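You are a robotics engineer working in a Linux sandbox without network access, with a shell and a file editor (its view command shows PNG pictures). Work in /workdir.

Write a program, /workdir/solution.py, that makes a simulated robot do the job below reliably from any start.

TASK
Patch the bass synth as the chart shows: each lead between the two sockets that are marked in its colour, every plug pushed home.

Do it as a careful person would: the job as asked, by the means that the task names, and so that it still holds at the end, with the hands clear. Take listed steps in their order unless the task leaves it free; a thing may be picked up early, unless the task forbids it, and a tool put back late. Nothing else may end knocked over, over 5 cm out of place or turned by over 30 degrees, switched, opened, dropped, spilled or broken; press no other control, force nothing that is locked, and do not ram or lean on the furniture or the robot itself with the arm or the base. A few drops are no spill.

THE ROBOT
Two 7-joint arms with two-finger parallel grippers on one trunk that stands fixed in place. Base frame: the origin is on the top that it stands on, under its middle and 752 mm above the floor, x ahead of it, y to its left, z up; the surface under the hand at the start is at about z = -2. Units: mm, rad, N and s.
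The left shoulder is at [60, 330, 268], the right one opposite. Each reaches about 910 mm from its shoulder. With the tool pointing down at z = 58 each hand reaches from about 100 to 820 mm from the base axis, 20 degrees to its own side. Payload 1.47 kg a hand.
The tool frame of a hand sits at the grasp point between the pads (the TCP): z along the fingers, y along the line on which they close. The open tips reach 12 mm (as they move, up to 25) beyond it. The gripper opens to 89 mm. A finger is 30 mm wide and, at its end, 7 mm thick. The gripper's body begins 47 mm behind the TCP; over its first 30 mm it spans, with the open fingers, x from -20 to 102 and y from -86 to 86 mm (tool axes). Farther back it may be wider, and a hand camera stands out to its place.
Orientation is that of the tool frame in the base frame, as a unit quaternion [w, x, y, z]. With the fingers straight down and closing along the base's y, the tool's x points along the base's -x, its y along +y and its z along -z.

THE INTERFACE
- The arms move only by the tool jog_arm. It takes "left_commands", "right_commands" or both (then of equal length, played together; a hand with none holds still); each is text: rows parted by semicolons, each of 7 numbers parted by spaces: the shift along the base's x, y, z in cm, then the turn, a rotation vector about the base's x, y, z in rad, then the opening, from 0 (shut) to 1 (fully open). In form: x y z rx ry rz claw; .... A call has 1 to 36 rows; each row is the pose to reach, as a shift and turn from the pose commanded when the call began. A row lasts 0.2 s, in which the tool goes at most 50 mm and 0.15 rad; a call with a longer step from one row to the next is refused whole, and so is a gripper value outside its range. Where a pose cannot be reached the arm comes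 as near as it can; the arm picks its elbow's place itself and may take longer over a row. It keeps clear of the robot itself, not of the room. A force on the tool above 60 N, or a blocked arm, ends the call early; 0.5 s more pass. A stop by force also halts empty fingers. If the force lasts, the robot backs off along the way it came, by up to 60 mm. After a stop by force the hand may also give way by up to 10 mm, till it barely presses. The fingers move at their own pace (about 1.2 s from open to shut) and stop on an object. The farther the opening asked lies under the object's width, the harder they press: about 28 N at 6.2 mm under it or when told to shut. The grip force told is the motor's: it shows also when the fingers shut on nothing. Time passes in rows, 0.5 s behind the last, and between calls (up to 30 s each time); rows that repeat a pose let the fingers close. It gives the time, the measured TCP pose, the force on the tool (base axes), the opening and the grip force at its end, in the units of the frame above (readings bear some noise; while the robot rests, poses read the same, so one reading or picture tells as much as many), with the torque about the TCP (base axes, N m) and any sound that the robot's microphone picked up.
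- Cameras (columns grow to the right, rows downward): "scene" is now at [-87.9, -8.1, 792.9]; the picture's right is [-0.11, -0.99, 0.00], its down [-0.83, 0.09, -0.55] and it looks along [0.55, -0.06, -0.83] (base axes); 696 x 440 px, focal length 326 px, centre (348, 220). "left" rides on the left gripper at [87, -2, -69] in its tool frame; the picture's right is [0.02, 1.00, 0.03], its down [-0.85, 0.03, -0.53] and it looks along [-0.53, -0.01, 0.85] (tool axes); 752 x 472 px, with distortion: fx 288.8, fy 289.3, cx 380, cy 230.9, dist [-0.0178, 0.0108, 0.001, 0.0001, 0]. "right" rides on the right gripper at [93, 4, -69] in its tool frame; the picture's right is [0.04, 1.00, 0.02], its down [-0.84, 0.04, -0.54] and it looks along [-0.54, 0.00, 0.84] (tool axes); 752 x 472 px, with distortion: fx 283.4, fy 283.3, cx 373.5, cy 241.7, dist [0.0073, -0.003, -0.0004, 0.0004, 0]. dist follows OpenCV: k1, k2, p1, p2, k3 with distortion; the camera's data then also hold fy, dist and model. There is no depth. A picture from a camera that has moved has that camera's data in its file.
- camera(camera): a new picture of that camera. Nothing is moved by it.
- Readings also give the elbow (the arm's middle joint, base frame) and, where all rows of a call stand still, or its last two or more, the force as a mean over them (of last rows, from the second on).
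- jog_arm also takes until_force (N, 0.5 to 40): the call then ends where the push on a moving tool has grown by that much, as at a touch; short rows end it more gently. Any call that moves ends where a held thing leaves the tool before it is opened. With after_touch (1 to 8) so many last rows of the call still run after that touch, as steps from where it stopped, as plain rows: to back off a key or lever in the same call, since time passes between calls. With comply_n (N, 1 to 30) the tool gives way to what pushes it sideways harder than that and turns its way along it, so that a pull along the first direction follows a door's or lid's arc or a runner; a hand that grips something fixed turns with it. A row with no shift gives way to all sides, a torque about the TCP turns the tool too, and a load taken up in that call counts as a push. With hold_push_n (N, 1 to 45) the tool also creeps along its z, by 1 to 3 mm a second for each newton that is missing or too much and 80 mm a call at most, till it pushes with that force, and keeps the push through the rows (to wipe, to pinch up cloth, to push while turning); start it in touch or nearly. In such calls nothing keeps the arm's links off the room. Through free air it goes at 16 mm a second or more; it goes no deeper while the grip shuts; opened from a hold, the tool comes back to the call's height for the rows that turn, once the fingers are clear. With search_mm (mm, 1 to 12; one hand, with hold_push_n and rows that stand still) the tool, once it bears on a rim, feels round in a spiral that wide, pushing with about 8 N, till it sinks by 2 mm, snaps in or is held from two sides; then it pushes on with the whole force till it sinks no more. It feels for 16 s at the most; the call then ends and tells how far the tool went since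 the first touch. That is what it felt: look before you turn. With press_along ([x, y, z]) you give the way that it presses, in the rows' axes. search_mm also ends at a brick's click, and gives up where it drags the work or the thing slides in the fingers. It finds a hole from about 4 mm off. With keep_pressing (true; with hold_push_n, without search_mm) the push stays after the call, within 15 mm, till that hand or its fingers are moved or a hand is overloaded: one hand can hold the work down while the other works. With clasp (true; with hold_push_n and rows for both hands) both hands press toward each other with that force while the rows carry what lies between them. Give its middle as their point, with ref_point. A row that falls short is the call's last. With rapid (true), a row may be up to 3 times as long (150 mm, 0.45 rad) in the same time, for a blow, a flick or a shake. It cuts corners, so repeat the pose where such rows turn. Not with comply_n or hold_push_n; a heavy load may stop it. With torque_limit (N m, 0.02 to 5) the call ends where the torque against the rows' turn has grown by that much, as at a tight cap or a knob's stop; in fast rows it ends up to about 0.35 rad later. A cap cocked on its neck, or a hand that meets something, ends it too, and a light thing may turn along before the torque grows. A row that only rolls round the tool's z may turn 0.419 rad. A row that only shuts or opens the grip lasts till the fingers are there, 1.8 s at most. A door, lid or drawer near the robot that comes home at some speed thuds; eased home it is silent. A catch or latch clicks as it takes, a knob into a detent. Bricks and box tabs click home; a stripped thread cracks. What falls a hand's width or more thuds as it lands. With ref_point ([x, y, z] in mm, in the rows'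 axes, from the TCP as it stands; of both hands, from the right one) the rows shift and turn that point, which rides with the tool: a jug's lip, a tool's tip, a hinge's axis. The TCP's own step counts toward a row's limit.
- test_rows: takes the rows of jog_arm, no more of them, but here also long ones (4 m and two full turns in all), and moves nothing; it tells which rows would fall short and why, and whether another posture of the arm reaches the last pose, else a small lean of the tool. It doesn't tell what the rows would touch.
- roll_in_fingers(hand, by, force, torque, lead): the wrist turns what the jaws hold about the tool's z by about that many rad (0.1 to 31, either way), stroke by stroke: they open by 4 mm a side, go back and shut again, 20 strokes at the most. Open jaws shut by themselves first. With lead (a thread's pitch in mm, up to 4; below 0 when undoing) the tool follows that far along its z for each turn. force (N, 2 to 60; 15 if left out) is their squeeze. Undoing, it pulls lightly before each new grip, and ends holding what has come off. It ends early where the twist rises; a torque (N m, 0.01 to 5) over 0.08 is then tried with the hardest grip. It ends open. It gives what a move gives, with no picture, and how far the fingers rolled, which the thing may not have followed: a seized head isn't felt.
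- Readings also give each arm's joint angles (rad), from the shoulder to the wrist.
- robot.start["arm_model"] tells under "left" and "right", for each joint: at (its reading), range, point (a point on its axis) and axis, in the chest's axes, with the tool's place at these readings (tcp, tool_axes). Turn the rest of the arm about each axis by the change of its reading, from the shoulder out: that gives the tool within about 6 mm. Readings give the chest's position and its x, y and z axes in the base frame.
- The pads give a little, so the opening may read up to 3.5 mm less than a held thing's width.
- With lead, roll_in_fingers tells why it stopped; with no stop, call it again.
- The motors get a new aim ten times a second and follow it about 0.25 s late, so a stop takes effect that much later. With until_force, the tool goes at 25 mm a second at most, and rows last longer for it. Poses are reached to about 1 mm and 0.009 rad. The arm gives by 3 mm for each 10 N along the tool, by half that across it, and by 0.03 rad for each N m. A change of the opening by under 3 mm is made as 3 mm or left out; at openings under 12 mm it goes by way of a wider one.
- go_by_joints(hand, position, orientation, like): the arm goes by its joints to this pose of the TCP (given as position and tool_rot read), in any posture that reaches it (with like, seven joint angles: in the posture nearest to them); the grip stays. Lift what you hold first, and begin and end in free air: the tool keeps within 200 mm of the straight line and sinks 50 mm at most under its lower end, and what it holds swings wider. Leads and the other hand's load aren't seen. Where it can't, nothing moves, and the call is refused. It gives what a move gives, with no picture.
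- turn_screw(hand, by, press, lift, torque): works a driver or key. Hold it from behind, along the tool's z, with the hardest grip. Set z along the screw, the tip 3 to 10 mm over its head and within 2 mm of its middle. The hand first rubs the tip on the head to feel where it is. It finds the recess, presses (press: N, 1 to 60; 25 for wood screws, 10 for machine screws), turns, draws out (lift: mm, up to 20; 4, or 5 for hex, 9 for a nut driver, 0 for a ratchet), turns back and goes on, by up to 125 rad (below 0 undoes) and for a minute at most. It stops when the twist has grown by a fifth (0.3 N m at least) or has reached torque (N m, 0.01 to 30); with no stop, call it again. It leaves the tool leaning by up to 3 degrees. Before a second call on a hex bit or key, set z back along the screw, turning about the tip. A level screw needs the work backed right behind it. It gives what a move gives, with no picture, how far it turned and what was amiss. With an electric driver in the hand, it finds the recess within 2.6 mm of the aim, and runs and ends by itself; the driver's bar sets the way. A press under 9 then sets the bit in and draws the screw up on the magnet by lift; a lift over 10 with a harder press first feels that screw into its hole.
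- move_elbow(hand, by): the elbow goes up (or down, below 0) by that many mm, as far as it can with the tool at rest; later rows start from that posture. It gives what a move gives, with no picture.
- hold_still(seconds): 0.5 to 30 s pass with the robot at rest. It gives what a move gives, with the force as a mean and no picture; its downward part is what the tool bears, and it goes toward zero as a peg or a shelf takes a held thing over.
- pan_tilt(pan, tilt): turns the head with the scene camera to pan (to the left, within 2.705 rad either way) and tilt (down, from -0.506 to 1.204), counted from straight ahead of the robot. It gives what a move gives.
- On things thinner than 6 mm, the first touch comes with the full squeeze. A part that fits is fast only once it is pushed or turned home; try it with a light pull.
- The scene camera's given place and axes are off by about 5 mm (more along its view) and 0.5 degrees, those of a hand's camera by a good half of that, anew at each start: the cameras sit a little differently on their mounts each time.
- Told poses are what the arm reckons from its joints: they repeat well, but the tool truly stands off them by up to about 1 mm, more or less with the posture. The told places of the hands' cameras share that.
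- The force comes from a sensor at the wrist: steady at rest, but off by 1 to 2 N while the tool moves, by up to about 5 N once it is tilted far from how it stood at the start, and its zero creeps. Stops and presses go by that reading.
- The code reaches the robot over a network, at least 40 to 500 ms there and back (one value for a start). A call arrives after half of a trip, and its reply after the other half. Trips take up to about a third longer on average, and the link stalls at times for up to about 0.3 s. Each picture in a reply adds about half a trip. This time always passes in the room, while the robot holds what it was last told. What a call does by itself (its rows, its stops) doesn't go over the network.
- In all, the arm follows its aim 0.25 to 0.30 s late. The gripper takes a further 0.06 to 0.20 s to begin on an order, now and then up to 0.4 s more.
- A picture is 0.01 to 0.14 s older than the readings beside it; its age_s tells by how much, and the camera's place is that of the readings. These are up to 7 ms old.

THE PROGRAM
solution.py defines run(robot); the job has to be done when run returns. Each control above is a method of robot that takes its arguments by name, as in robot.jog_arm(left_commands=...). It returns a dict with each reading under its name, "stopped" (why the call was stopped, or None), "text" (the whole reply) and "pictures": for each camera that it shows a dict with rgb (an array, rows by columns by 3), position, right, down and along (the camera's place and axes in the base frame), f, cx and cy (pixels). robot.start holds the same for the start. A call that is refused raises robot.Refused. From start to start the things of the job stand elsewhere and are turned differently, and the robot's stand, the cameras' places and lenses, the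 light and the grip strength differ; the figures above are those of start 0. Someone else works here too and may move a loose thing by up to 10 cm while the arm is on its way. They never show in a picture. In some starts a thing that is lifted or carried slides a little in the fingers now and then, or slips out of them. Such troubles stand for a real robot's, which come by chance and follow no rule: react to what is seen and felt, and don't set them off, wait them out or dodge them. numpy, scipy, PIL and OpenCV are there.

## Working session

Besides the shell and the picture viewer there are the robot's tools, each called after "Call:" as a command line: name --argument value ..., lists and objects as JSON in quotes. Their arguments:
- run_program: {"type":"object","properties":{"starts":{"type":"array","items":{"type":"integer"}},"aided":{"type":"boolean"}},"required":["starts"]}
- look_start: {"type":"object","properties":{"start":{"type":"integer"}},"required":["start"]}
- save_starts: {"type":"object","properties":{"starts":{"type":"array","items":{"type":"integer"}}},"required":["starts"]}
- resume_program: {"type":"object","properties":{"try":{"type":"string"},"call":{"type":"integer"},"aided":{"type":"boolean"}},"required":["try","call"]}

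Start 0 reads:
time_s: 0.0
left_position: [462.5, 14.2, 337.3]
left_tool_rot: [0.0, 0.0, 1.0, 0.0]
left_force: [0.0, 0.0, 0.0]
left_moment: [0.0, -0.01, 0.0]
left_gripper_width: 88.7
left_finger_force: 0.0
left_joint angles: [0.475, 0.119, 0.208, 1.588, -0.024, 1.438, -2.459]
left_elbow: [130.9, 281.0, 552.9]
right_position: [452.4, -420.9, 279.2]
right_tool_rot: [0.0, 0.0, 1.0, 0.0]
right_force: [0.0, 0.0, 0.1]
right_moment: [0.0, 0.01, 0.0]
right_gripper_width: 88.7
right_finger_force: 0.0
right_joint angles: [-1.1, -0.361, 0.759, 2.149, 0.258, 1.272, 2.69]
right_elbow: [61.0, -252.9, 555.9]
chest position: [-0.0, 0.0, 268.0]
chest axes: [[1.0, 0.0, 0.0], [0.0, 1.0, 0.0], [0.0, 0.0, 1.0]]
head pan, tilt: [-0.112, 0.984]
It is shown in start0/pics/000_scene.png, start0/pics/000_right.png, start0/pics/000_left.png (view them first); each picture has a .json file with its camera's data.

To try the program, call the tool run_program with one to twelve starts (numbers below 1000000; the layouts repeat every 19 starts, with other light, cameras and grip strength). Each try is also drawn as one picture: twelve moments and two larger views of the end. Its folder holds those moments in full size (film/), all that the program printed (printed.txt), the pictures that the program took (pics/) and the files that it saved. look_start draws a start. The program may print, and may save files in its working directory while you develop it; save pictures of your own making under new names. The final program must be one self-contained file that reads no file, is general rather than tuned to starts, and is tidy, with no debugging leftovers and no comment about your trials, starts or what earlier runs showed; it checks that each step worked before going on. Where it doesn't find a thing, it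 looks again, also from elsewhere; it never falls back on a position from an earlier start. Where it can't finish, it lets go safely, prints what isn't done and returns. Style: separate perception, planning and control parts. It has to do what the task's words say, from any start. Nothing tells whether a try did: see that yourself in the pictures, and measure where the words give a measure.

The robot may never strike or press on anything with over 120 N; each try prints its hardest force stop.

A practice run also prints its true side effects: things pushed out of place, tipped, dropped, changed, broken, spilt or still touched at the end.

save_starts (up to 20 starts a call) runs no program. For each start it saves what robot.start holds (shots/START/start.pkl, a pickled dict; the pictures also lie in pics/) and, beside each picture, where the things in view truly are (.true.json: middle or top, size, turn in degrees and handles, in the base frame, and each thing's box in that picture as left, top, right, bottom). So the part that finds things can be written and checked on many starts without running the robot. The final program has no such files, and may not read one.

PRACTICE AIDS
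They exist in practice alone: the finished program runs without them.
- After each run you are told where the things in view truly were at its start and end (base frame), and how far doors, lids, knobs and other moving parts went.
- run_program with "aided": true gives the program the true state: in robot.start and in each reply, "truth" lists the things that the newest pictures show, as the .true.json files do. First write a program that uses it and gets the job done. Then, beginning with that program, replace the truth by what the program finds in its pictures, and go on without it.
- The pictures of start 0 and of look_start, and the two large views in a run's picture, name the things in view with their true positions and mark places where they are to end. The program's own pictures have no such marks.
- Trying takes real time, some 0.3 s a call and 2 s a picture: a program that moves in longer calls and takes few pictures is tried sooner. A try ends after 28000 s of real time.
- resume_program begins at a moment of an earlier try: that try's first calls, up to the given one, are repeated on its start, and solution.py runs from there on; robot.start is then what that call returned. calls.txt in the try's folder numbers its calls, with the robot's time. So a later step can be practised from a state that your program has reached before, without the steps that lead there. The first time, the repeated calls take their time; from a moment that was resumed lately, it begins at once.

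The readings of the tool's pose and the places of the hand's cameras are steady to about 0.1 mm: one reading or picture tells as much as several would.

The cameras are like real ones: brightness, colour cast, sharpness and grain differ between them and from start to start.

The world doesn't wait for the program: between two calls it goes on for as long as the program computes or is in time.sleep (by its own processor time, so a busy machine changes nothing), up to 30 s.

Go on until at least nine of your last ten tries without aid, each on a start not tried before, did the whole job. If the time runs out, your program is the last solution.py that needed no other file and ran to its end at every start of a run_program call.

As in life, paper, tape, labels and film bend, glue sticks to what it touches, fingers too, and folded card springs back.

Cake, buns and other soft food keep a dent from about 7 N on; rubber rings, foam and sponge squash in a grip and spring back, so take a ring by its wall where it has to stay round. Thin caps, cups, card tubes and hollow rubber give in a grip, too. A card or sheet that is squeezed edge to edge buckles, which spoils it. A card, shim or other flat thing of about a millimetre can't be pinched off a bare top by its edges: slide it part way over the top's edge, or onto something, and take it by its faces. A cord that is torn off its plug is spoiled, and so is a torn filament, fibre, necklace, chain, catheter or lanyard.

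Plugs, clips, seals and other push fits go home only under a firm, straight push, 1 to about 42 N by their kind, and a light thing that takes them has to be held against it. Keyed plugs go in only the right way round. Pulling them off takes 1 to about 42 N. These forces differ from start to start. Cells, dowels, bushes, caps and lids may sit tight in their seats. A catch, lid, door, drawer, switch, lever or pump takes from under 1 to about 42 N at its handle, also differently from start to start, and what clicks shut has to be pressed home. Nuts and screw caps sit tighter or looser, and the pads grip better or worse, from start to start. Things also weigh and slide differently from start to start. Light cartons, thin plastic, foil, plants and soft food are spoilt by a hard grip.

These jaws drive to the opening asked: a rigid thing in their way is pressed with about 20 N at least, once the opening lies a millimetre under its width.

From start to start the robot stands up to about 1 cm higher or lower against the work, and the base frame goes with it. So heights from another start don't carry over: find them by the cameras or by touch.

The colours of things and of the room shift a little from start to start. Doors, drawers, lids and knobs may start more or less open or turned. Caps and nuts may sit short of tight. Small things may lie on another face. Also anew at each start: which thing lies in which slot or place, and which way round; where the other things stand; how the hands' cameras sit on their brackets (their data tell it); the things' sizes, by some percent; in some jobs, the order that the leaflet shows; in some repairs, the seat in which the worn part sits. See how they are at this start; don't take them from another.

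```bash
cd /workdir; ls -laR . | head -50; cat start0/pics/*.json; nproc; free -g; python3 -c "import cv2, scipy, numpy; print(cv2.__version__, scipy.__version__, numpy.__version__)"
```

```text
.:
total 16
drwxr-xr-x  4 agent agent 4096 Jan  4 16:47 .
drwxr-xr-x 22 root  root  4096 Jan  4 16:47 ..
drwxr-xr-x  2 agent agent 4096 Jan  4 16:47 pics
drwxr-xr-x  3 agent agent 4096 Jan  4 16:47 start0

./pics:
total 8
drwxr-xr-x 2 agent agent 4096 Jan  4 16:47 .
drwxr-xr-x 4 agent agent 4096 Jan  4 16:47 ..

./start0:
total 12
drwxr-xr-x 3 agent agent 4096 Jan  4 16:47 .
drwxr-xr-x 4 agent agent 4096 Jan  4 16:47 ..
drwxr-xr-x 2 agent agent 4096 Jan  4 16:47 pics

./start0/pics:
total 1460
drwxr-xr-x 2 agent agent   4096 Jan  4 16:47 .
drwxr-xr-x 3 agent agent   4096 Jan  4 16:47 ..
-rw-r--r-- 1 agent agent    273 Jan  1  1970 000_left.json
-rw-r--r-- 1 agent agent 459453 Jan  1  1970 000_left.png
-rw-r--r-- 1 agent agent    273 Jan  1  1970 000_right.json
-rw-r--r-- 1 agent agent 530989 Jan  1  1970 000_right.png
-rw-r--r-- 1 agent agent    195 Jan  1  1970 000_scene.json
-rw-r--r-- 1 agent agent 475949 Jan  1  1970 000_scene.png
{"position": [375.3, 12.9, 406.5], "right": [-0.0205, 0.9995, -0.0267], "down": [0.8443, 0.0316, 0.5348], "along": [0.5354, -0.0115, -0.8446], "f": 288.8, "cx": 380.0, "cy": 230.9, "fy": 289.3, "dist": [-0.0178, 0.0108, 0.001, 0.0001, 0], "model": "radial", "age_s": 0.038}{"position": [359.2, -416.0, 348.7], "right": [-0.037, 0.999, -0.0255], "down": [0.8399, 0.0448, 0.5409], "along": [0.5415, -0.0013, -0.8407], "f": 283.4, "cx": 373.5, "cy": 241.7, "fy": 283.3, "dist": [0.0073, -0.003, -0.0004, 0.0004, 0], "model": "radial", "age_s": 0.03}{"position": [-87.9, -8.1, 792.9], "right": [-0.1119, -0.9937, 0.0], "down": [-0.8276, 0.0932, -0.5536], "along":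 [0.5501, -0.0619, -0.8328], "f": 325.7, "cx": 348.0, "cy": 220.0, "age_s": 0.019}2
               total        used        free      shared  buff/cache   available
Mem:               3           0           3           0           0           3
Swap:              0           0           0
4.12.0 1.16.1 2.3.5
```

View /workdir/start0/pics/000_scene.png

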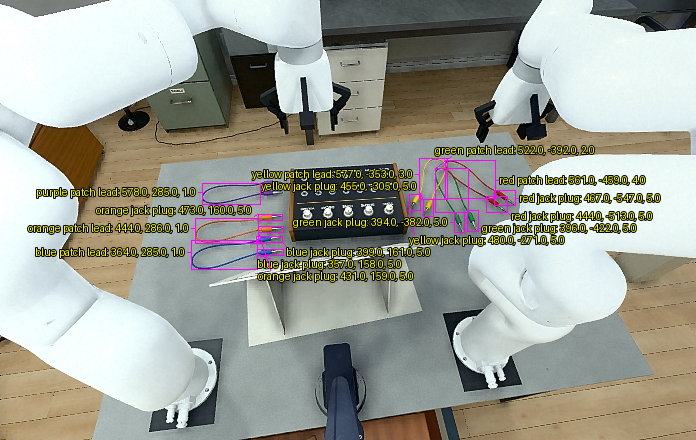

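View /workdir/start0/pics/000_left.png

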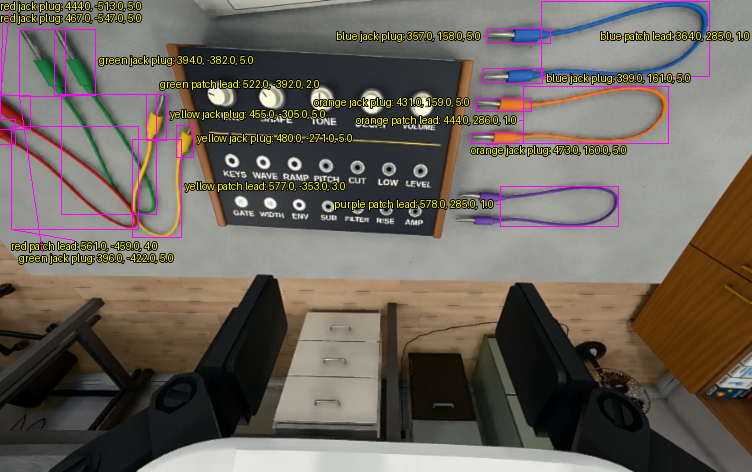

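View /workdir/start0/pics/000_right.png

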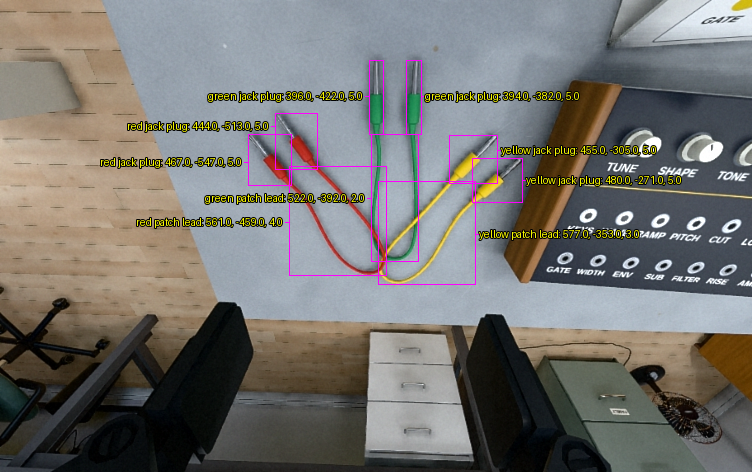

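Call:
save_starts --starts '[0,1,2,3,4,5,6,7,8,9,10,11,12,13,14,15,16,17,18,19]'

```text
shots/0: start.pkl, pics/000_scene.true.json, pics/000_right.true.json, pics/000_left.true.json
shots/1: start.pkl, pics/000_scene.true.json, pics/000_right.true.json, pics/000_left.true.json
shots/2: start.pkl, pics/000_scene.true.json, pics/000_right.true.json, pics/000_left.true.json
shots/3: start.pkl, pics/000_scene.true.json, pics/000_right.true.json, pics/000_left.true.json
shots/4: start.pkl, pics/000_scene.true.json, pics/000_right.true.json, pics/000_left.true.json
shots/5: start.pkl, pics/000_scene.true.json, pics/000_right.true.json, pics/000_left.true.json
shots/6: start.pkl, pics/000_scene.true.json, pics/000_right.true.json, pics/000_left.true.json
shots/7: start.pkl, pics/000_scene.true.json, pics/000_right.true.json, pics/000_left.true.json
shots/8: start.pkl, pics/000_scene.true.json, pics/000_right.true.json, pics/000_left.true.json
shots/9: start.pkl, pics/000_scene.true.json, pics/000_right.true.json, pics/000_left.true.json
shots/10: start.pkl, pics/000_scene.true.json, pics/000_right.true.json, pics/000_left.true.json
shots/11: start.pkl, pics/000_scene.true.json, pics/000_right.true.json, pics/000_left.true.json
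shots/12: start.pkl, pics/000_scene.true.json, pics/000_right.true.json, pics/000_left.true.json
shots/13: start.pkl, pics/000_scene.true.json, pics/000_right.true.json, pics/000_left.true.json
shots/14: start.pkl, pics/000_scene.true.json, pics/000_right.true.json, pics/000_left.true.json
shots/15: start.pkl, pics/000_scene.true.json, pics/000_right.true.json, pics/000_left.true.json
shots/16: start.pkl, pics/000_scene.true.json, pics/000_right.true.json, pics/000_left.true.json
shots/17: start.pkl, pics/000_scene.true.json, pics/000_right.true.json, pics/000_left.true.json
shots/18: start.pkl, pics/000_scene.true.json, pics/000_right.true.json, pics/000_left.true.json
shots/19: start.pkl, pics/000_scene.true.json, pics/000_right.true.json, pics/000_left.true.json
```

```bash
cd /workdir; ls shots/0/pics; cat shots/0/pics/000_scene.true.json; echo; cat shots/0/pics/000_left.true.json; echo; python3 -c "
import pickle
d=pickle.load(open('shots/0/start.pkl','rb'))
for k,v in d.items():
    if k=='pictures':
        for c,p in v.items(): print(c,{a:(b.shape if hasattr(b,'shape') and a=='rgb' else b) for a,b in p.items()})
    else: print(repr(k),repr(v))
"
```

```text
000_left.json
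000_left.png
000_left.true.json
000_right.json
000_right.png
000_right.true.json
000_scene.json
000_scene.png
000_scene.true.json
{"time_s": 0.0, "things": [{"name": "red patch lead", "centre": [561.0, -459.0, 4.0], "corners": [[494.0, -528.0, 5.0], [636.0, -433.0, 2.0], [616.0, -403.0, 9.0], [472.0, -494.0, 5.0]], "top_z": 9.0, "box": [445, 160, 495, 198]}, {"name": "red jack plug", "centre": [467.0, -547.0, 5.0], "size": [14.0, 14.0, 70.0], "yaw": -56.0, "tilt": 90, "foot_top_z": [-4.0, 14.0], "box": [494, 190, 515, 205]}, {"name": "red jack plug", "centre": [444.0, -513.0, 5.0], "size": [14.0, 14.0, 70.0], "yaw": -56.0, "tilt": 90, "foot_top_z": [-4.0, 14.0], "box": [486, 196, 507, 212]}, {"name": "yellow patch lead", "centre": [577.0, -353.0, 3.0], "corners": [[630.0, -406.0, 2.0], [653.0, -374.0, 0.0], [506.0, -291.0, 5.0], [482.0, -325.0, 5.0]], "top_z": 6.0, "box": [419, 158, 447, 199]}, {"name": "yellow jack plug", "centre": [455.0, -305.0, 5.0], "size": [14.0, 14.0, 70.0], "yaw": -126.0, "tilt": 90, "foot_top_z": [-5.0, 15.0], "box": [423, 199, 433, 216]}, {"name": "yellow jack plug", "centre": [480.0, -271.0, 5.0], "size": [14.0, 14.0, 70.0], "yaw": -128.0, "tilt": 90, "foot_top_z": [-5.0, 15.0], "box": [409, 194, 420, 210]}, {"name": "green patch lead", "centre": [522.0, -392.0, 2.0], "corners": [[429.0, -420.0, 5.0], [603.0, -404.0, 0.0], [598.0, -369.0, 4.0], [427.0, -380.0, 5.0]], "top_z": 5.0, "box": [435, 168, 468, 212]}, {"name": "green jack plug", "centre": [396.0, -422.0, 5.0], "size": [14.0, 14.0, 70.0], "yaw": -88.0, "tilt": 90, "foot_top_z": [-3.0, 13.0], "box": [467, 210, 478, 231]}, {"name": "green jack plug", "centre": [394.0, -382.0, 5.0], "size": [14.0, 14.0, 70.0], "yaw": -87.0, "tilt": 90, "foot_top_z": [-3.0, 13.0], "box": [454, 212, 464, 232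]}, {"name": "blue patch lead", "centre": [364.0, 285.0, 1.0], "corners": [[356.0, 191.0, 5.0], [397.0, 194.0, 5.0], [374.0, 361.0, 0.0], [336.0, 356.0, 1.0]], "top_z": 5.0, "box": [191, 240, 257, 269]}, {"name": "blue jack plug", "centre": [399.0, 161.0, 5.0], "size": [14.0, 14.0, 70.0], "yaw": 4.0, "tilt": 90, "foot_top_z": [-5.0, 15.0], "box": [256, 236, 282, 242]}, {"name": "blue jack plug", "centre": [357.0, 158.0, 5.0], "size": [14.0, 14.0, 70.0], "yaw": 2.0, "tilt": 90, "foot_top_z": [-5.0, 15.0], "box": [257, 249, 283, 255]}, {"name": "orange patch lead", "centre": [444.0, 286.0, 1.0], "corners": [[431.0, 191.0, 5.0], [472.0, 193.0, 5.0], [460.0, 361.0, 0.0], [422.0, 361.0, 1.0]], "top_z": 5.0, "box": [195, 218, 258, 243]}, {"name": "orange jack plug", "centre": [473.0, 160.0, 5.0], "size": [14.0, 14.0, 70.0], "yaw": 1.0, "tilt": 90, "foot_top_z": [-5.0, 15.0], "box": [258, 214, 282, 220]}, {"name": "orange jack plug", "centre": [431.0, 159.0, 5.0], "size": [14.0, 14.0, 70.0], "yaw": -1.0, "tilt": 90, "foot_top_z": [-5.0, 15.0], "box": [258, 226, 283, 232]}, {"name": "purple patch lead", "centre": [578.0, 285.0, 1.0], "corners": [[563.0, 191.0, 5.0], [604.0, 191.0, 5.0], [596.0, 360.0, 0.0], [557.0, 361.0, 1.0]], "top_z": 5.0, "box": [202, 183, 260, 204]}]}
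{"time_s": 0.0, "things": [{"name": "red patch lead", "centre": [561.0, -459.0, 4.0], "corners": [[494.0, -528.0, 5.0], [636.0, -433.0, 2.0], [616.0, -403.0, 9.0], [472.0, -494.0, 5.0]], "top_z": 9.0, "box": [11, 126, 138, 229]}, {"name": "red jack plug", "centre": [467.0, -547.0, 5.0], "size": [14.0, 14.0, 70.0], "yaw": -56.0, "tilt": 90, "foot_top_z": [-4.0, 14.0], "box": [-10, 119, 15, 144]}, {"name": "red jack plug", "centre": [444.0, -513.0, 5.0], "size": [14.0, 14.0, 70.0], "yaw": -56.0, "tilt": 90, "foot_top_z": [-4.0, 14.0], "box": [-11, 95, 30, 129]}, {"name": "yellow patch lead", "centre": [577.0, -353.0, 3.0], "corners": [[630.0, -406.0, 2.0], [653.0, -374.0, 0.0], [506.0, -291.0, 5.0], [482.0, -325.0, 5.0]], "top_z": 6.0, "box": [132, 139, 181, 237]}, {"name": "yellow jack plug", "centre": [455.0, -305.0, 5.0], "size": [14.0, 14.0, 70.0], "yaw": -126.0, "tilt": 90, "foot_top_z": [-5.0, 15.0], "box": [146, 94, 166, 140]}, {"name": "yellow jack plug", "centre": [480.0, -271.0, 5.0], "size": [14.0, 14.0, 70.0], "yaw": -128.0, "tilt": 90, "foot_top_z": [-5.0, 15.0], "box": [176, 125, 193, 157]}, {"name": "green patch lead", "centre": [522.0, -392.0, 2.0], "corners": [[429.0, -420.0, 5.0], [603.0, -404.0, 0.0], [598.0, -369.0, 4.0], [427.0, -380.0, 5.0]], "top_z": 5.0, "box": [61, 94, 156, 214]}, {"name": "green jack plug", "centre": [396.0, -422.0, 5.0], "size": [14.0, 14.0, 70.0], "yaw": -88.0, "tilt": 90, "foot_top_z": [-3.0, 13.0], "box": [19, 29, 65, 96]}, {"name": "green jack plug", "centre": [394.0, -382.0, 5.0], "size": [14.0, 14.0, 70.0], "yaw": -87.0, "tilt": 90, "foot_top_z": [-3.0, 13.0], "box": [54, 29, 95, 95]}, {"name": "blue patch lead", "centre": [364.0, 285.0, 1.0], "corners": [[356.0, 191.0, 5.0], [397.0, 194.0, 5.0], [374.0, 361.0, 0.0], [336.0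, 356.0, 1.0]], "top_z": 5.0, "box": [541, 1, 709, 76]}, {"name": "blue jack plug", "centre": [399.0, 161.0, 5.0], "size": [14.0, 14.0, 70.0], "yaw": 4.0, "tilt": 90, "foot_top_z": [-5.0, 15.0], "box": [483, 68, 542, 83]}, {"name": "blue jack plug", "centre": [357.0, 158.0, 5.0], "size": [14.0, 14.0, 70.0], "yaw": 2.0, "tilt": 90, "foot_top_z": [-5.0, 15.0], "box": [487, 28, 550, 43]}, {"name": "orange patch lead", "centre": [444.0, 286.0, 1.0], "corners": [[431.0, 191.0, 5.0], [472.0, 193.0, 5.0], [460.0, 361.0, 0.0], [422.0, 361.0, 1.0]], "top_z": 5.0, "box": [523, 86, 668, 143]}, {"name": "orange jack plug", "centre": [473.0, 160.0, 5.0], "size": [14.0, 14.0, 70.0], "yaw": 1.0, "tilt": 90, "foot_top_z": [-5.0, 15.0], "box": [471, 132, 523, 143]}, {"name": "orange jack plug", "centre": [431.0, 159.0, 5.0], "size": [14.0, 14.0, 70.0], "yaw": -1.0, "tilt": 90, "foot_top_z": [-5.0, 15.0], "box": [476, 98, 531, 111]}, {"name": "purple patch lead", "centre": [578.0, 285.0, 1.0], "corners": [[563.0, 191.0, 5.0], [604.0, 191.0, 5.0], [596.0, 360.0, 0.0], [557.0, 361.0, 1.0]], "top_z": 5.0, "box": [500, 186, 618, 226]}]}
'stopped' None
'text' 'time_s: 0.0\nleft_position: [462.5, 14.2, 337.3]\nleft_tool_rot: [0.0, 0.0, 1.0, 0.0]\nleft_force: [0.0, 0.0, 0.0]\nleft_moment: [0.0, -0.01, 0.0]\nleft_gripper_width: 88.7\nleft_finger_force: 0.0\nleft_joint angles: [0.475, 0.119, 0.208, 1.588, -0.024, 1.438, -2.459]\nleft_elbow: [130.9, 281.0, 552.9]\nright_position: [452.4, -420.9, 279.2]\nright_tool_rot: [0.0, 0.0, 1.0, 0.0]\nright_force: [0.0, 0.0, 0.1]\nright_moment: [0.0, 0.01, 0.0]\nright_gripper_width: 88.7\nright_finger_force: 0.0\nright_joint angles: [-1.1, -0.361, 0.759, 2.149, 0.258, 1.272, 2.69]\nright_elbow: [61.0, -252.9, 555.9]\nchest position: [-0.0, 0.0, 268.0]\nchest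 axes: [[1.0, 0.0, 0.0], [0.0, 1.0, 0.0], [0.0, 0.0, 1.0]]\nhead pan, tilt: [-0.112, 0.984]'
'time_s' 0.0
'left_position' [462.5, 14.2, 337.3]
'left_tool_rot' [0.0, 0.0, 1.0, 0.0]
'left_force' [0.0, 0.0, 0.0]
'left_moment' [0.0, -0.01, 0.0]
'left_gripper_width' 88.7
'left_finger_force' 0.0
'left_joint angles' [0.475, 0.119, 0.208, 1.588, -0.024, 1.438, -2.459]
'left_elbow' [130.9, 281.0, 552.9]
'right_position' [452.4, -420.9, 279.2]
'right_tool_rot' [0.0, 0.0, 1.0, 0.0]
'right_force' [0.0, 0.0, 0.1]
'right_moment' [0.0, 0.01, 0.0]
'right_gripper_width' 88.7
'right_finger_force' 0.0
'right_joint angles' [-1.1, -0.361, 0.759, 2.149, 0.258, 1.272, 2.69]
'right_elbow' [61.0, -252.9, 555.9]
'chest position' [-0.0, 0.0, 268.0]
'chest axes' [[1.0, 0.0, 0.0], [0.0, 1.0, 0.0], [0.0, 0.0, 1.0]]
'head pan, tilt' [-0.112, 0.984]
scene {'position': array([-87.9,  -8.1, 792.9]), 'right': array([-0.1119, -0.9937,  0.    ]), 'down': array([-0.8276,  0.0932, -0.5536]), 'along': array([ 0.5501, -0.0619, -0.8328]), 'f': 325.7, 'cx': 348.0, 'cy': 220.0, 'age_s': 0.019, 'rgb': (440, 696, 3)}
right {'position': array([ 359.2, -416. ,  348.7]), 'right': array([-0.037 ,  0.999 , -0.0255]), 'down': array([0.8399, 0.0448, 0.5409]), 'along': array([ 0.5415, -0.0013, -0.8407]), 'f': 283.4, 'cx': 373.5, 'cy': 241.7, 'fy': 283.3, 'dist': array([ 0.0073, -0.003 , -0.0004,  0.0004,  0.    ]), 'model': 'radial', 'age_s': 0.03, 'rgb': (472, 752, 3)}
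left {'position': array([375.3,  12.9, 406.5]), 'right': array([-0.0205,  0.9995, -0.0267]), 'down': array([0.8443, 0.0316, 0.5348]), 'along': array([ 0.5354, -0.0115, -0.8446]), 'f': 288.8, 'cx': 380.0, 'cy': 230.9, 'fy': 289.3, 'dist': array([-0.0178,  0.0108,  0.001 ,  0.0001,  0.    ]), 'model': 'radial', 'age_s': 0.038, 'rgb': (472, 752, 3)}
'arm_model' {'left': {'at': [0.47421, 0.11798, 0.207, 1.58895, -0.02496, 1.4378, -2.45882], 'range': [[-3.05433, 3.05433], [-2.02458, 2.05949], [-3.05433, 3.05433], [-0.05236, 3.15905], [-3.05433, 3.05433], [-1.65806, 3.10669], [-3.05433, 3.05433]], 'point': [[60.0, 330.0, 0.0], [60.0, 330.0, 0.0], [90.7, 314.2, 291.0], [131.2, 281.3, 284.9], [403.6, 62.0, 316.1], [403.6, 62.0, 316.1], [462.5, 14.1, 219.1]], 'axis': [[0.0, 0.0, -1.0], [0.4567, 0.8896, 0.0], [-0.1048, 0.0538, -0.993], [0.6286, 0.7774, -0.0242], [-0.7687, 0.6256, 0.1332], [0.6313, 0.7755, 0.0005], [0.0002, -0.0008, 1.0]], 'slides': [False, False, False, False, False, False, False], 'tcp': [462.5, 14.2, 69.3], 'tool_axes': [[-1.0, 0.0004, 0.0002], [0.0004, 1.0, 0.0008], [-0.0002, 0.0008, -1.0]]}, 'right': {'at': [-1.10026, -0.36198, 0.75904, 2.14798, 0.25761, 1.27182, 2.68955], 'range': [[-3.05433, 3.05433], [-2.02458, 2.05949], [-3.05433, 3.05433], [-0.05236, 3.15905], [-3.05433, 3.05433], [-1.65806, 3.10669], [-3.05433, 3.05433]], 'point': [[60.0, -330.0, 0.0], [60.0, -330.0, 0.0], [13.0, -237.5, 274.1], [61.3, -252.9, 287.5], [384.2, -387.8, 258.1], [384.2, -387.8, 258.1], [452.5, -421.0, 161.0]], 'axis': [[0.0, 0.0, 1.0], [0.8913, 0.4534, 0.0], [-0.1605, 0.3156, 0.9352], [0.3548, 0.9026, -0.2437], [0.8594, -0.4175, -0.2951], [0.4369, 0.8995, -0.0003], [-0.0006, 0.0, -1.0]], 'slides': [False, False, False, False, False, False, False], 'tcp': [452.4, -421.0, 11.2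], 'tool_axes': [[-1.0, 0.0001, 0.0006], [0.0001, 1.0, 0.0], [-0.0006, 0.0, -1.0]]}}
```

```bash
cd /workdir; mkdir -p v; cat > mont.py <<'E'
import pickle,cv2,numpy as np,sys
def load(s): return pickle.load(open(f'shots/{s}/start.pkl','rb'))
for g in range(4):
    rows=[]
    for s in range(g*5,g*5+5):
        d=load(s); r=[]
        for c in ['scene','left','right']:
            im=d['pictures'][c]['rgb']
            if c=='scene': im=im[100:380,130:570]
            im=cv2.resize(im,(640,400),interpolation=cv2.INTER_CUBIC).copy()
            cv2.putText(im,f'{s} {c}',(5,20),0,0.7,(255,255,0),2)
            r.append(im)
        rows.append(np.hstack(r))
    cv2.imwrite(f'v/m{g}.jpg',np.vstack(rows)[...,::-1])
E
python3 mont.py
```

```text
(no output)
```

View /workdir/v/m0.jpg

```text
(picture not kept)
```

View /workdir/v/m1.jpg

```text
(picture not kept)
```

View /workdir/v/m2.jpg

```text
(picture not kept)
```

View /workdir/v/m3.jpg

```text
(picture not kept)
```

```bash
cd /workdir; python3 -c "
import json,pickle
names=set()
for s in range(20):
    T={}
    for c in ['scene','left','right']:
        for t in json.load(open(f'shots/{s}/pics/000_{c}.true.json'))['things']:
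            names.add(t['name'])
            if 'plug' in t['name']: T[(t['name'][:3],tuple(t['centre']))]=t
    d=pickle.load(open(f'shots/{s}/start.pkl','rb'))
    print(s,d['left_position'],d['right_position'],set(tuple(t['size']) for t in T.values()),' '.join('%s%d,%d,%d/%d'%(k[0],*k[1],t['yaw']) for k,t in T.items()))
    print('   ',d['left_joint angles'],d['right_joint angles'])
print(names)
"
```

```text
0 [462.5, 14.2, 337.3] [452.4, -420.9, 279.2] {(14.0, 14.0, 70.0)} red467,-547,5/-56 red444,-513,5/-56 yel455,-305,5/-126 yel480,-271,5/-128 gre396,-422,5/-88 gre394,-382,5/-87 blu399,161,5/4 blu357,158,5/2 ora473,160,5/1 ora431,159,5/-1
    [0.475, 0.119, 0.208, 1.588, -0.024, 1.438, -2.459] [-1.1, -0.361, 0.759, 2.149, 0.258, 1.272, 2.69]
1 [416.2, 201.0, 318.1] [665.0, -329.9, 216.6] {(14.0, 14.0, 69.0)} red377,-389,-2/-124 red400,-355,-2/-126 yel386,-225,-2/-88 yel384,-183,-2/-90 gre395,-302,-2/-98 gre400,-261,-2/-100 blu385,284,-2/2 blu344,282,-2/0 ora461,293,-2/0 ora420,293,-2/-2
    [0.955, -0.396, -0.497, 2.121, -0.19, 1.377, -2.62] [-0.7, 0.709, 1.028, 1.408, -0.607, 1.36, -2.798]
2 [397.4, 237.0, 310.9] [368.2, -131.3, 348.6] {(13.0, 13.0, 66.0)} red507,-357,2/-92 red508,-316,2/-93 yel463,-183,2/-76 yel454,-145,2/-76 gre425,-286,2/-84 gre421,-245,2/-86 blu379,275,2/-1 blu338,275,2/-3 ora451,318,2/-2 ora410,319,2/-3
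    [1.021, -0.55, -0.585, 2.217, -0.297, 1.405, -2.583] [1.019, -0.405, -0.354, 2.063, -0.136, 1.463, -2.438]
3 [379.6, 97.0, 296.7] [377.1, -268.3, 352.7] {(14.0, 14.0, 71.0)} red431,-488,6/-65 red412,-451,6/-67 yel411,-293,6/-91 yel411,-250,6/-93 gre429,-385,6/-68 gre414,-348,6/-68 blu365,211,6/-16 blu325,222,6/-17 ora450,211,6/6 ora410,207,6/6
    [0.834, -0.29, -0.178, 2.136, -0.052, 1.288, -2.464] [1.475, -0.908, -0.757, 2.121, -0.579, 1.735, -2.304]
4 [318.1, 227.1, 368.1] [449.7, -110.3, 259.2] {(15.0, 15.0, 73.0)} red435,-337,0/-72 red421,-298,0/-74 yel409,-143,0/-94 yel412,-100,0/-97 gre468,-223,0/-82 gre463,-183,0/-83 blu392,333,0/-10 blu352,340,0/-12 ora473,367,0/0 ora432,366,0/0
    [1.105, -0.771, -0.438, 2.201, -0.3, 1.66, -2.388] [0.538, -0.093, -0.023, 2.054, -0.003, 1.182, -2.623]
5 [381.4, 89.4, 326.4] [354.0, -167.3, 322.7] {(15.0, 15.0, 73.0)} red450,-460,6/-62 red431,-425,6/-62 yel426,-280,6/-101 yel433,-240,6/-102 gre429,-373,6/-86 gre426,-332,6/-86 blu374,195,6/5 blu330,192,6/3 ora443,231,6/5 ora401,226,6/3
    [0.845, -0.267, -0.175, 2.032, -0.045, 1.374, -2.456] [1.072, -0.548, -0.429, 2.222, -0.222, 1.431, -2.41]
6 [370.7, 278.5, 369.0] [665.2, -330.5, 216.5] {(15.0, 15.0, 73.0)} red357,-331,1/-70 red343,-291,1/-71 yel403,-156,1/-87 yel400,-115,1/-89 gre398,-233,1/-80 gre391,-192,1/-80 blu331,403,1/17 blu291,390,1/15 ora414,366,1/5 ora372,363,1/2
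    [1.445, -0.909, -0.721, 2.087, -0.564, 1.782, -2.323] [-0.614, 0.632, 0.866, 1.419, -0.483, 1.311, -2.862]
7 [389.1, -40.3, 296.3] [478.0, -459.3, 311.3] {(14.0, 14.0, 72.0)} red324,-569,7/-121 red344,-534,7/-122 yel337,-371,7/-123 yel357,-335,7/-123 gre409,-473,7/-99 gre391,-456,7/-86 blu410,115,7/-5 blu370,118,7/-6 ora478,109,7/-5 ora437,112,7/-6
    [0.785, 0.056, 0.061, 1.778, -0.003, 1.307, -2.295] [-1.129, -0.202, 0.754, 1.955, 0.141, 1.335, 2.723]
8 [371.5, 276.3, 323.9] [665.3, -329.2, 216.4] {(13.0, 13.0, 67.0)} red420,-290,6/-101 red428,-249,6/-102 yel447,-98,6/-98 yel453,-58,6/-99 gre416,-186,6/-93 gre419,-144,6/-95 blu373,419,6/-9 blu332,425,6/-11 ora452,414,6/4 ora412,411,6/4
    [1.031, -0.719, -0.599, 2.255, -0.38, 1.52, -2.56] [-0.627, 0.642, 0.892, 1.417, -0.503, 1.318, -2.852]
9 [367.1, 135.8, 350.8] [428.0, -178.4, 285.9] {(14.0, 14.0, 69.0)} red313,-419,3/-69 red298,-382,3/-69 yel381,-236,3/-121 yel402,-200,3/-122 gre392,-328,3/-98 gre396,-290,3/-96 blu401,223,3/12 blu360,214,3/9 ora484,260,3/-6 ora444,264,3/-7
    [1.004, -0.415, -0.346, 2.066, -0.136, 1.47, -2.442] [1.154, -0.354, -0.66, 2.15, -0.225, 1.283, -2.553]
10 [384.4, 74.1, 293.4] [388.0, -253.6, 351.4] {(14.0, 14.0, 72.0)} red375,-448,-1/-90 red375,-405,-1/-93 yel426,-268,-1/-92 yel427,-224,-1/-95 gre416,-343,-1/-84 gre412,-303,-1/-84 blu329,282,-1/-15 blu287,292,-1/-19 ora426,255,-1/6 ora385,251,-1/6
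    [0.653, -0.222, 0.014, 2.087, 0.003, 1.276, -2.477] [1.108, -0.63, -0.614, 2.124, -0.347, 1.557, -2.545]
11 [462.5, -21.5, 258.0] [348.7, -303.8, 299.3] {(13.0, 13.0, 66.0)} red416,-574,-1/-103 red425,-534,-1/-105 yel387,-393,-1/-96 yel391,-352,-1/-97 gre361,-467,-1/-93 gre363,-425,-1/-94 blu384,64,-1/-2 blu342,66,-1/-4 ora460,114,-1/-3 ora418,116,-1/-6
    [0.543, 0.202, 0.194, 1.709, -0.04, 1.234, -2.395] [1.176, -0.969, -0.693, 2.368, -0.557, 1.607, -2.431]
12 [352.4, 169.7, 344.2] [360.8, -151.7, 329.4] {(15.0, 15.0, 75.0)} red317,-386,-1/-119 red336,-350,-1/-121 yel414,-236,-1/-96 yel418,-195,-1/-98 gre375,-308,-1/-93 gre377,-267,-1/-94 blu395,261,-1/5 blu354,258,-1/4 ora475,281,-1/-3 ora434,283,-1/-4
    [1.124, -0.565, -0.454, 2.164, -0.237, 1.496, -2.395] [1.052, -0.483, -0.401, 2.168, -0.185, 1.428, -2.421]
13 [378.2, 101.1, 341.2] [373.0, -273.6, 298.9] {(13.0, 13.0, 65.0)} red424,-484,6/-72 red411,-445,6/-73 yel495,-315,6/-102 yel508,-248,6/-115 gre404,-333,6/-92 gre406,-293,6/-92 blu387,195,6/6 blu346,191,6/5 ora455,203,6/6 ora414,198,6/5
    [0.89, -0.304, -0.225, 2.018, -0.066, 1.417, -2.456] [1.065, -0.738, -0.642, 2.321, -0.417, 1.461, -2.532]
14 [356.9, 160.7, 335.4] [372.9, -120.5, 327.5] {(13.0, 13.0, 67.0)} red329,-369,6/-114 red346,-331,6/-116 yel451,-208,6/-91 yel452,-167,6/-92 gre363,-198,6/-87 gre361,-156,6/-88 blu380,331,6/-7 blu339,336,6/-8 ora461,310,6/-1 ora420,311,6/-2
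    [1.101, -0.525, -0.44, 2.169, -0.216, 1.459, -2.402] [0.984, -0.37, -0.325, 2.101, -0.117, 1.395, -2.44]
15 [386.3, 65.7, 322.6] [402.9, -227.5, 297.9] {(13.0, 13.0, 66.0)} red434,-445,0/-68 red419,-407,0/-68 yel386,-259,0/-95 yel389,-218,0/-96 gre434,-354,0/-81 gre428,-314,0/-81 blu361,182,0/16 blu321,171,0/14 ora435,240,0/5 ora393,237,0/3
    [0.649, -0.202, 0.03, 1.984, 0.005, 1.358, -2.464] [1.122, -0.548, -0.658, 2.229, -0.332, 1.375, -2.538]
16 [462.5, 18.6, 265.3] [273.9, -280.0, 277.3] {(13.0, 13.0, 66.0)} red294,-571,-3/-91 red295,-529,-3/-93 yel343,-400,-3/-88 yel341,-358,-3/-90 gre315,-485,-3/-87 gre313,-444,-3/-89 blu402,137,-3/0 blu361,137,-3/-2 ora477,90,-3/-13 ora436,99,-3/-14
    [0.466, 0.11, 0.202, 1.803, -0.023, 1.229, -2.466] [0.955, -1.077, -0.447, 2.592, -0.391, 1.583, -2.414]
17 [386.0, 65.2, 301.3] [392.3, -245.0, 298.0] {(15.0, 15.0, 73.0)} red404,-464,5/-99 red410,-424,5/-100 yel481,-263,5/-87 yel478,-221,5/-89 gre455,-370,5/-73 gre442,-329,5/-75 blu374,229,5/11 blu334,221,5/10 ora449,232,5/7 ora407,227,5/5
    [0.654, -0.199, 0.026, 2.042, 0.005, 1.299, -2.464] [1.103, -0.62, -0.654, 2.265, -0.367, 1.403, -2.532]
18 [414.8, 206.9, 314.4] [365.4, -140.6, 324.0] {(14.0, 14.0, 72.0)} red386,-340,2/-64 red368,-305,2/-64 yel395,-182,2/-88 yel394,-141,2/-90 gre387,-252,2/-89 gre386,-211,2/-91 blu363,381,2/12 blu322,372,2/10 ora444,345,2/2 ora402,343,2/-1
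    [1.243, -0.503, -0.719, 2.133, -0.328, 1.408, -2.498] [1.026, -0.442, -0.375, 2.159, -0.161, 1.401, -2.431]
19 [319.1, 30.1, 372.0] [362.7, -345.9, 356.3] {(14.0, 14.0, 70.0)} red467,-547,5/-56 red444,-513,5/-56 yel455,-305,5/-126 yel480,-270,5/-128 gre396,-422,5/-88 gre394,-382,5/-87 blu399,161,5/4 blu357,158,5/2 ora473,160,5/1 ora431,159,5/-1
    [0.71, -0.271, 0.124, 1.908, 0.031, 1.501, -2.313] [1.295, -1.018, -0.721, 2.143, -0.616, 1.824, -2.457]
{'green jack plug', 'red jack plug', 'green patch lead', 'blue jack plug', 'orange patch lead', 'orange jack plug', 'red patch lead', 'blue patch lead', 'purple patch lead', 'yellow patch lead', 'yellow jack plug'}
```

Call:
look_start --start 7

```text
time_s: 0.0
left_position: [389.1, -40.3, 296.3]
left_tool_rot: [0.0, 0.0, 1.0, 0.0]
left_force: [0.1, 0.0, 0.0]
left_moment: [0.0, 0.01, 0.0]
left_gripper_width: 88.8
left_finger_force: 0.0
left_joint angles: [0.785, 0.056, 0.061, 1.778, -0.003, 1.307, -2.295]
left_elbow: [106.0, 279.1, 557.9]
right_position: [478.0, -459.3, 311.3]
right_tool_rot: [0.001, 0.0, 1.0, 0.0]
right_force: [0.0, 0.1, -0.1]
right_moment: [-0.01, -0.01, 0.01]
right_gripper_width: 88.8
right_finger_force: 0.0
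right_joint angles: [-1.129, -0.202, 0.754, 1.955, 0.141, 1.335, 2.723]
right_elbow: [83.1, -295.1, 563.0]
chest position: [-0.0, 0.1, 268.2]
chest axes: [[1.0, -0.0001, 0.0], [0.0001, 1.0, 0.0], [0.0, 0.0, 1.0]]
head pan, tilt: [-0.154, 0.955]
pictures: runs/002_start7/pics/000_scene.png, runs/002_start7/pics/000_right.png, runs/002_start7/pics/000_left.png
```

```bash
cd /workdir; mkdir -p src exp; cat > exp/lib0.py <<'E'
import numpy as np, cv2, pickle, time
from scipy.spatial.transform import Rotation as Rot
def unit(v):
    v=np.asarray(v,float); return v/np.linalg.norm(v)
def q2R(q): return Rot.from_quat([q[1],q[2],q[3],q[0]]).as_matrix()
def R2q(R):
    q=Rot.from_matrix(R).as_quat(); return [float(q[3]),float(q[0]),float(q[1]),float(q[2])]
def rot(axis,deg): return Rot.from_rotvec(unit(axis)*np.radians(deg)).as_matrix()
DOWN=np.diag([-1.,1,-1]); X,Y,Z=np.eye(3)
class Arm:
    def __init__(s,robot,side):
        s.robot=robot; s.side=side; s.r=robot.start; s.sync(); s.g=min(1,s.width/89)
        if robot.start[side+'_finger_force']>5: s.g=0
    def sync(s): s.p=s.mp; s.R=s.mR
    mp=property(lambda s:np.array(s.r[s.side+'_position']))
    mR=property(lambda s:q2R(s.r[s.side+'_tool_rot']))
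    F=property(lambda s:np.array(s.r[s.side+'_force']))
    width=property(lambda s:s.r[s.side+'_gripper_width'])
    q=property(lambda s:np.array(s.r[s.side+'_joint angles']))
    def move(s,p=None,R=None,w=None,step=40,astep=0.13,hold=0,**kw):
        p=s.p if p is None else np.array(p,float); R=s.R if R is None else R
        if w is not None: s.g=min(1,w/89)
        rv=Rot.from_matrix(R@s.R.T).as_rotvec()
        n=int(max(1,np.ceil(np.linalg.norm(p-s.p)/step),np.ceil(np.linalg.norm(rv)/astep)))
        P=[(s.p+(p-s.p)*k/n,Rot.from_rotvec(rv*k/n).as_matrix()@s.R) for k in range(1,n+1)]+[(p,R)]*hold
        for i in range(0,len(P),36):
            ch=P[i:i+36]
            rows=';'.join(' '.join('%.5f'%v for v in [*((a-s.p)/10),*Rot.from_matrix(b@s.R.T).as_rotvec(),s.g]) for a,b in ch)
            t=time.time()
            s.r=s.robot.jog_arm(**{s.side+'_commands':rows},**kw)
            s.p,s.R=ch[-1]
            print(s.side,'t=%.1f'%s.r['time_s'],'real %.1f'%(time.time()-t),'cmd',s.p.round(1),'got',s.mp,'ang %.2f'%np.degrees(Rot.from_matrix(s.mR@s.R.T).magnitude()),'F',s.F,'w',s.width,'q',s.q,s.r['stopped'],list(s.r.get('pictures',{})))
            extra=[l for l in s.r['text'].split('\n') if not l.startswith(('left_','right_','chest','head','time_s'))]
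            if extra: print('    ',extra)
            if s.r['stopped']: s.sync(); break
        return s.r
SH={}
def snap(robot,cam,name):
    r=robot.camera(camera=cam); p=dict(r['pictures'][cam]); p['reply']={k:v for k,v in r.items() if k!='pictures'}
    pickle.dump(p,open(name+'.pkl','wb')); return p
E
cat > exp/e1.py <<'E'
def run(robot):
    L=Arm(robot,'left'); Rr=Arm(robot,'right')
    print(L.move([500,-60,300],rot(Y,32)@DOWN)['text'])
    print(snap(robot,'left','a0')['reply'])
    L.move([480,-60,160]); snap(robot,'left','a1')
    L.move([480,20,140]); snap(robot,'left','a2')
    L.move([480,-140,140]); snap(robot,'left','a3')
    L.move([420,-20,250],rot(Y,70)@DOWN); snap(robot,'left','a4')
    Rr.move([370,-400,70],rot(Y,20)@DOWN); snap(robot,'right','b0')
    Rr.move(w=14,hold=3); snap(robot,'right','b1')
    Rr.move([450,-170,300],DOWN)
    L.move([450,100,300],DOWN)
    L.move([430,30,290],rot(X,-58)@rot(Z,-90)@DOWN); snap(robot,'left','c0')
    Rr.move(R=rot(Z,90)@DOWN); snap(robot,'left','c1')
    Rr.move(w=34,hold=3); snap(robot,'left','c2')
    snap(robot,'scene','s0')
E
cat exp/lib0.py exp/e1.py > solution.py
```

```text
(no output)
```

Call:
run_program --starts '[0]' --aided true

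```text
start 0: the program ran to its end; ended at 32 s after 23 calls; force stops 0; side effects: none; picture: runs/003_start0/film.png
truly, at the start (base frame, mm): red patch lead middle [561.0, -459.0, 4.0]; red jack plug middle [467.0, -547.0, 5.0], turned -56.0 degrees; red jack plug middle [444.0, -513.0, 5.0], turned -56.0 degrees; yellow patch lead middle [577.0, -353.0, 3.0]; yellow jack plug middle [455.0, -305.0, 5.0], turned -126.0 degrees; yellow jack plug middle [480.0, -271.0, 5.0], turned -128.0 degrees; green patch lead middle [522.0, -392.0, 2.0]; green jack plug middle [396.0, -422.0, 5.0], turned -88.0 degrees; green jack plug middle [394.0, -382.0, 5.0], turned -87.0 degrees; blue patch lead middle [364.0, 285.0, 1.0]; blue jack plug middle [399.0, 161.0, 5.0], turned 4.0 degrees; blue jack plug middle [357.0, 158.0, 5.0], turned 2.0 degrees; orange patch lead middle [444.0, 286.0, 1.0]; orange jack plug middle [473.0, 160.0, 5.0], turned 1.0 degrees; orange jack plug middle [431.0, 159.0, 5.0], turned -1.0 degrees; purple patch lead middle [578.0, 285.0, 1.0]
truly, at the end (base frame, mm): red patch lead middle [561.0, -459.0, 4.0]; red jack plug middle [467.0, -547.0, 5.0], turned -56.0 degrees; red jack plug middle [444.0, -513.0, 5.0], turned -56.0 degrees; yellow patch lead middle [577.0, -353.0, 3.0]; yellow jack plug middle [455.0, -305.0, 5.0], turned -126.0 degrees; yellow jack plug middle [480.0, -271.0, 5.0], turned -128.0 degrees; green patch lead middle [522.0, -392.0, 2.0]; green jack plug middle [396.0, -422.0, 5.0], turned -88.0 degrees; green jack plug middle [394.0, -382.0, 5.0], turned -87.0 degrees; blue patch lead middle [364.0, 285.0, 1.0]; blue jack plug middle [399.0, 161.0, 5.0], turned 4.0 degrees; blue jack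 plug middle [357.0, 158.0, 5.0], turned 2.0 degrees; orange patch lead middle [444.0, 286.0, 1.0]; orange jack plug middle [473.0, 160.0, 5.0], turned 1.0 degrees; orange jack plug middle [431.0, 159.0, 5.0], turned -1.0 degrees; purple patch lead middle [578.0, 285.0, 1.0]
got [470.5  38.  148.8] ang 7.52 F [-0.1 -0.4  0.2] w 88.7 q [ 0.367  0.492  0.194  1.602  0.129  1.424 -2.628] None []
     ["left joints allow a turn about the tool's z of: [0.524, -6.109]"]
left t=7.5 real 1.7 cmd [ 480. -140.  140.] got [ 471.6 -121.8  148.5] ang 7.52 F [ 0.6 -0.3  0.2] w 88.7 q [ 0.592  0.909  0.26   0.934  0.089  1.625 -2.361] None []
     ["left joints allow a turn about the tool's z of: [0.698, -5.76]"]
left t=10.1 real 2.0 cmd [420. -20. 250.] got [411.3  -1.8 259. ] ang 7.74 F [ 0.2 -0.2 -0.3] w 88.7 q [ 0.3    0.916  0.396  0.881  0.394  2.257 -2.33 ] None []
     ["left joints allow a turn about the tool's z of: [1.396, -5.76]"]
right t=12.5 real 2.0 cmd [ 370. -400.   70.] got [ 370.4 -399.9   69.6] ang 0.27 F [-0.4 -0.2  0. ] w 88.7 q [-1.129  0.072  0.942  2.47  -0.138  0.979  3.063] None []
     ["right joints allow a turn about the tool's z of: [0.0, -6.283]"]
right t=15.5 real 2.4 cmd [ 370. -400.   70.] got [ 370.3 -400.1   70. ] ang 0.26 F [ 0.1  0.  -0.1] w 13.6 q [-1.127  0.075  0.941  2.464 -0.14   0.986  3.065] None []
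     ["right joints allow a turn about the tool's z of: [0.0, -6.283]"]
right t=18.6 real 2.7 cmd [ 450. -170.  300.] got [ 450.5 -169.7  299.9] ang 0.11 F [-0.1 -0.1  0. ] w 13.6 q [-1.044 -0.62   1.117  2.007  0.555  1.457  3.06 ] None []
     ["right joints allow a turn about the tool's z of: [0.524, -6.283]"]
left t=21.5 real 2.8 cmd [450. 100. 300.] got [441.1 118.2 308.6] ang 7.68 F [ 0.  -0.1 -0.1] w 88.7 q [ 0.229 -0.251  0.278  2.093  0.007  1.173 -2.642] None []
     ["left joints allow a turn about the tool's z of: [0.349, -6.283]"]
left t=24.8 real 3.2 cmd [430.  30. 290.] got [423.6  58.5 300.4] ang 16.06 F [-0.2 -0.2  1. ] w 88.7 q [ 2.079 -2.021 -1.096  2.477 -1.443  1.216 -3.06 ] None []
     ['left hand out of reach, approached as far as the arm can: row 12 (row 12: joint 2, 7 at its end (1 is at the shoulder); short by 1.0 mm and 0.052 rad)', "left joints allow a turn about the tool's z of: [0.0, -6.283]"]
right t=28.6 real 3.0 cmd [ 450. -170.  300.] got [ 450.2 -170.1  299.9] ang 0.36 F [-0.2  0.   0. ] w 13.6 q [-0.721 -0.368  0.951  2.03   0.307  1.344  1.691] None []
     ["right joints allow a turn about the tool's z of: [2.094, -4.887]"]
right t=30.9 real 1.8 cmd [ 450. -170.  300.] got [ 450.1 -170.2  299.8] ang 0.23 F [-0.1  0.2  0.1] w 33.6 q [-0.723 -0.37   0.953  2.03   0.307  1.344  1.693] None []
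     ["right joints allow a turn about the tool's z of: [2.094, -4.887]"]
```

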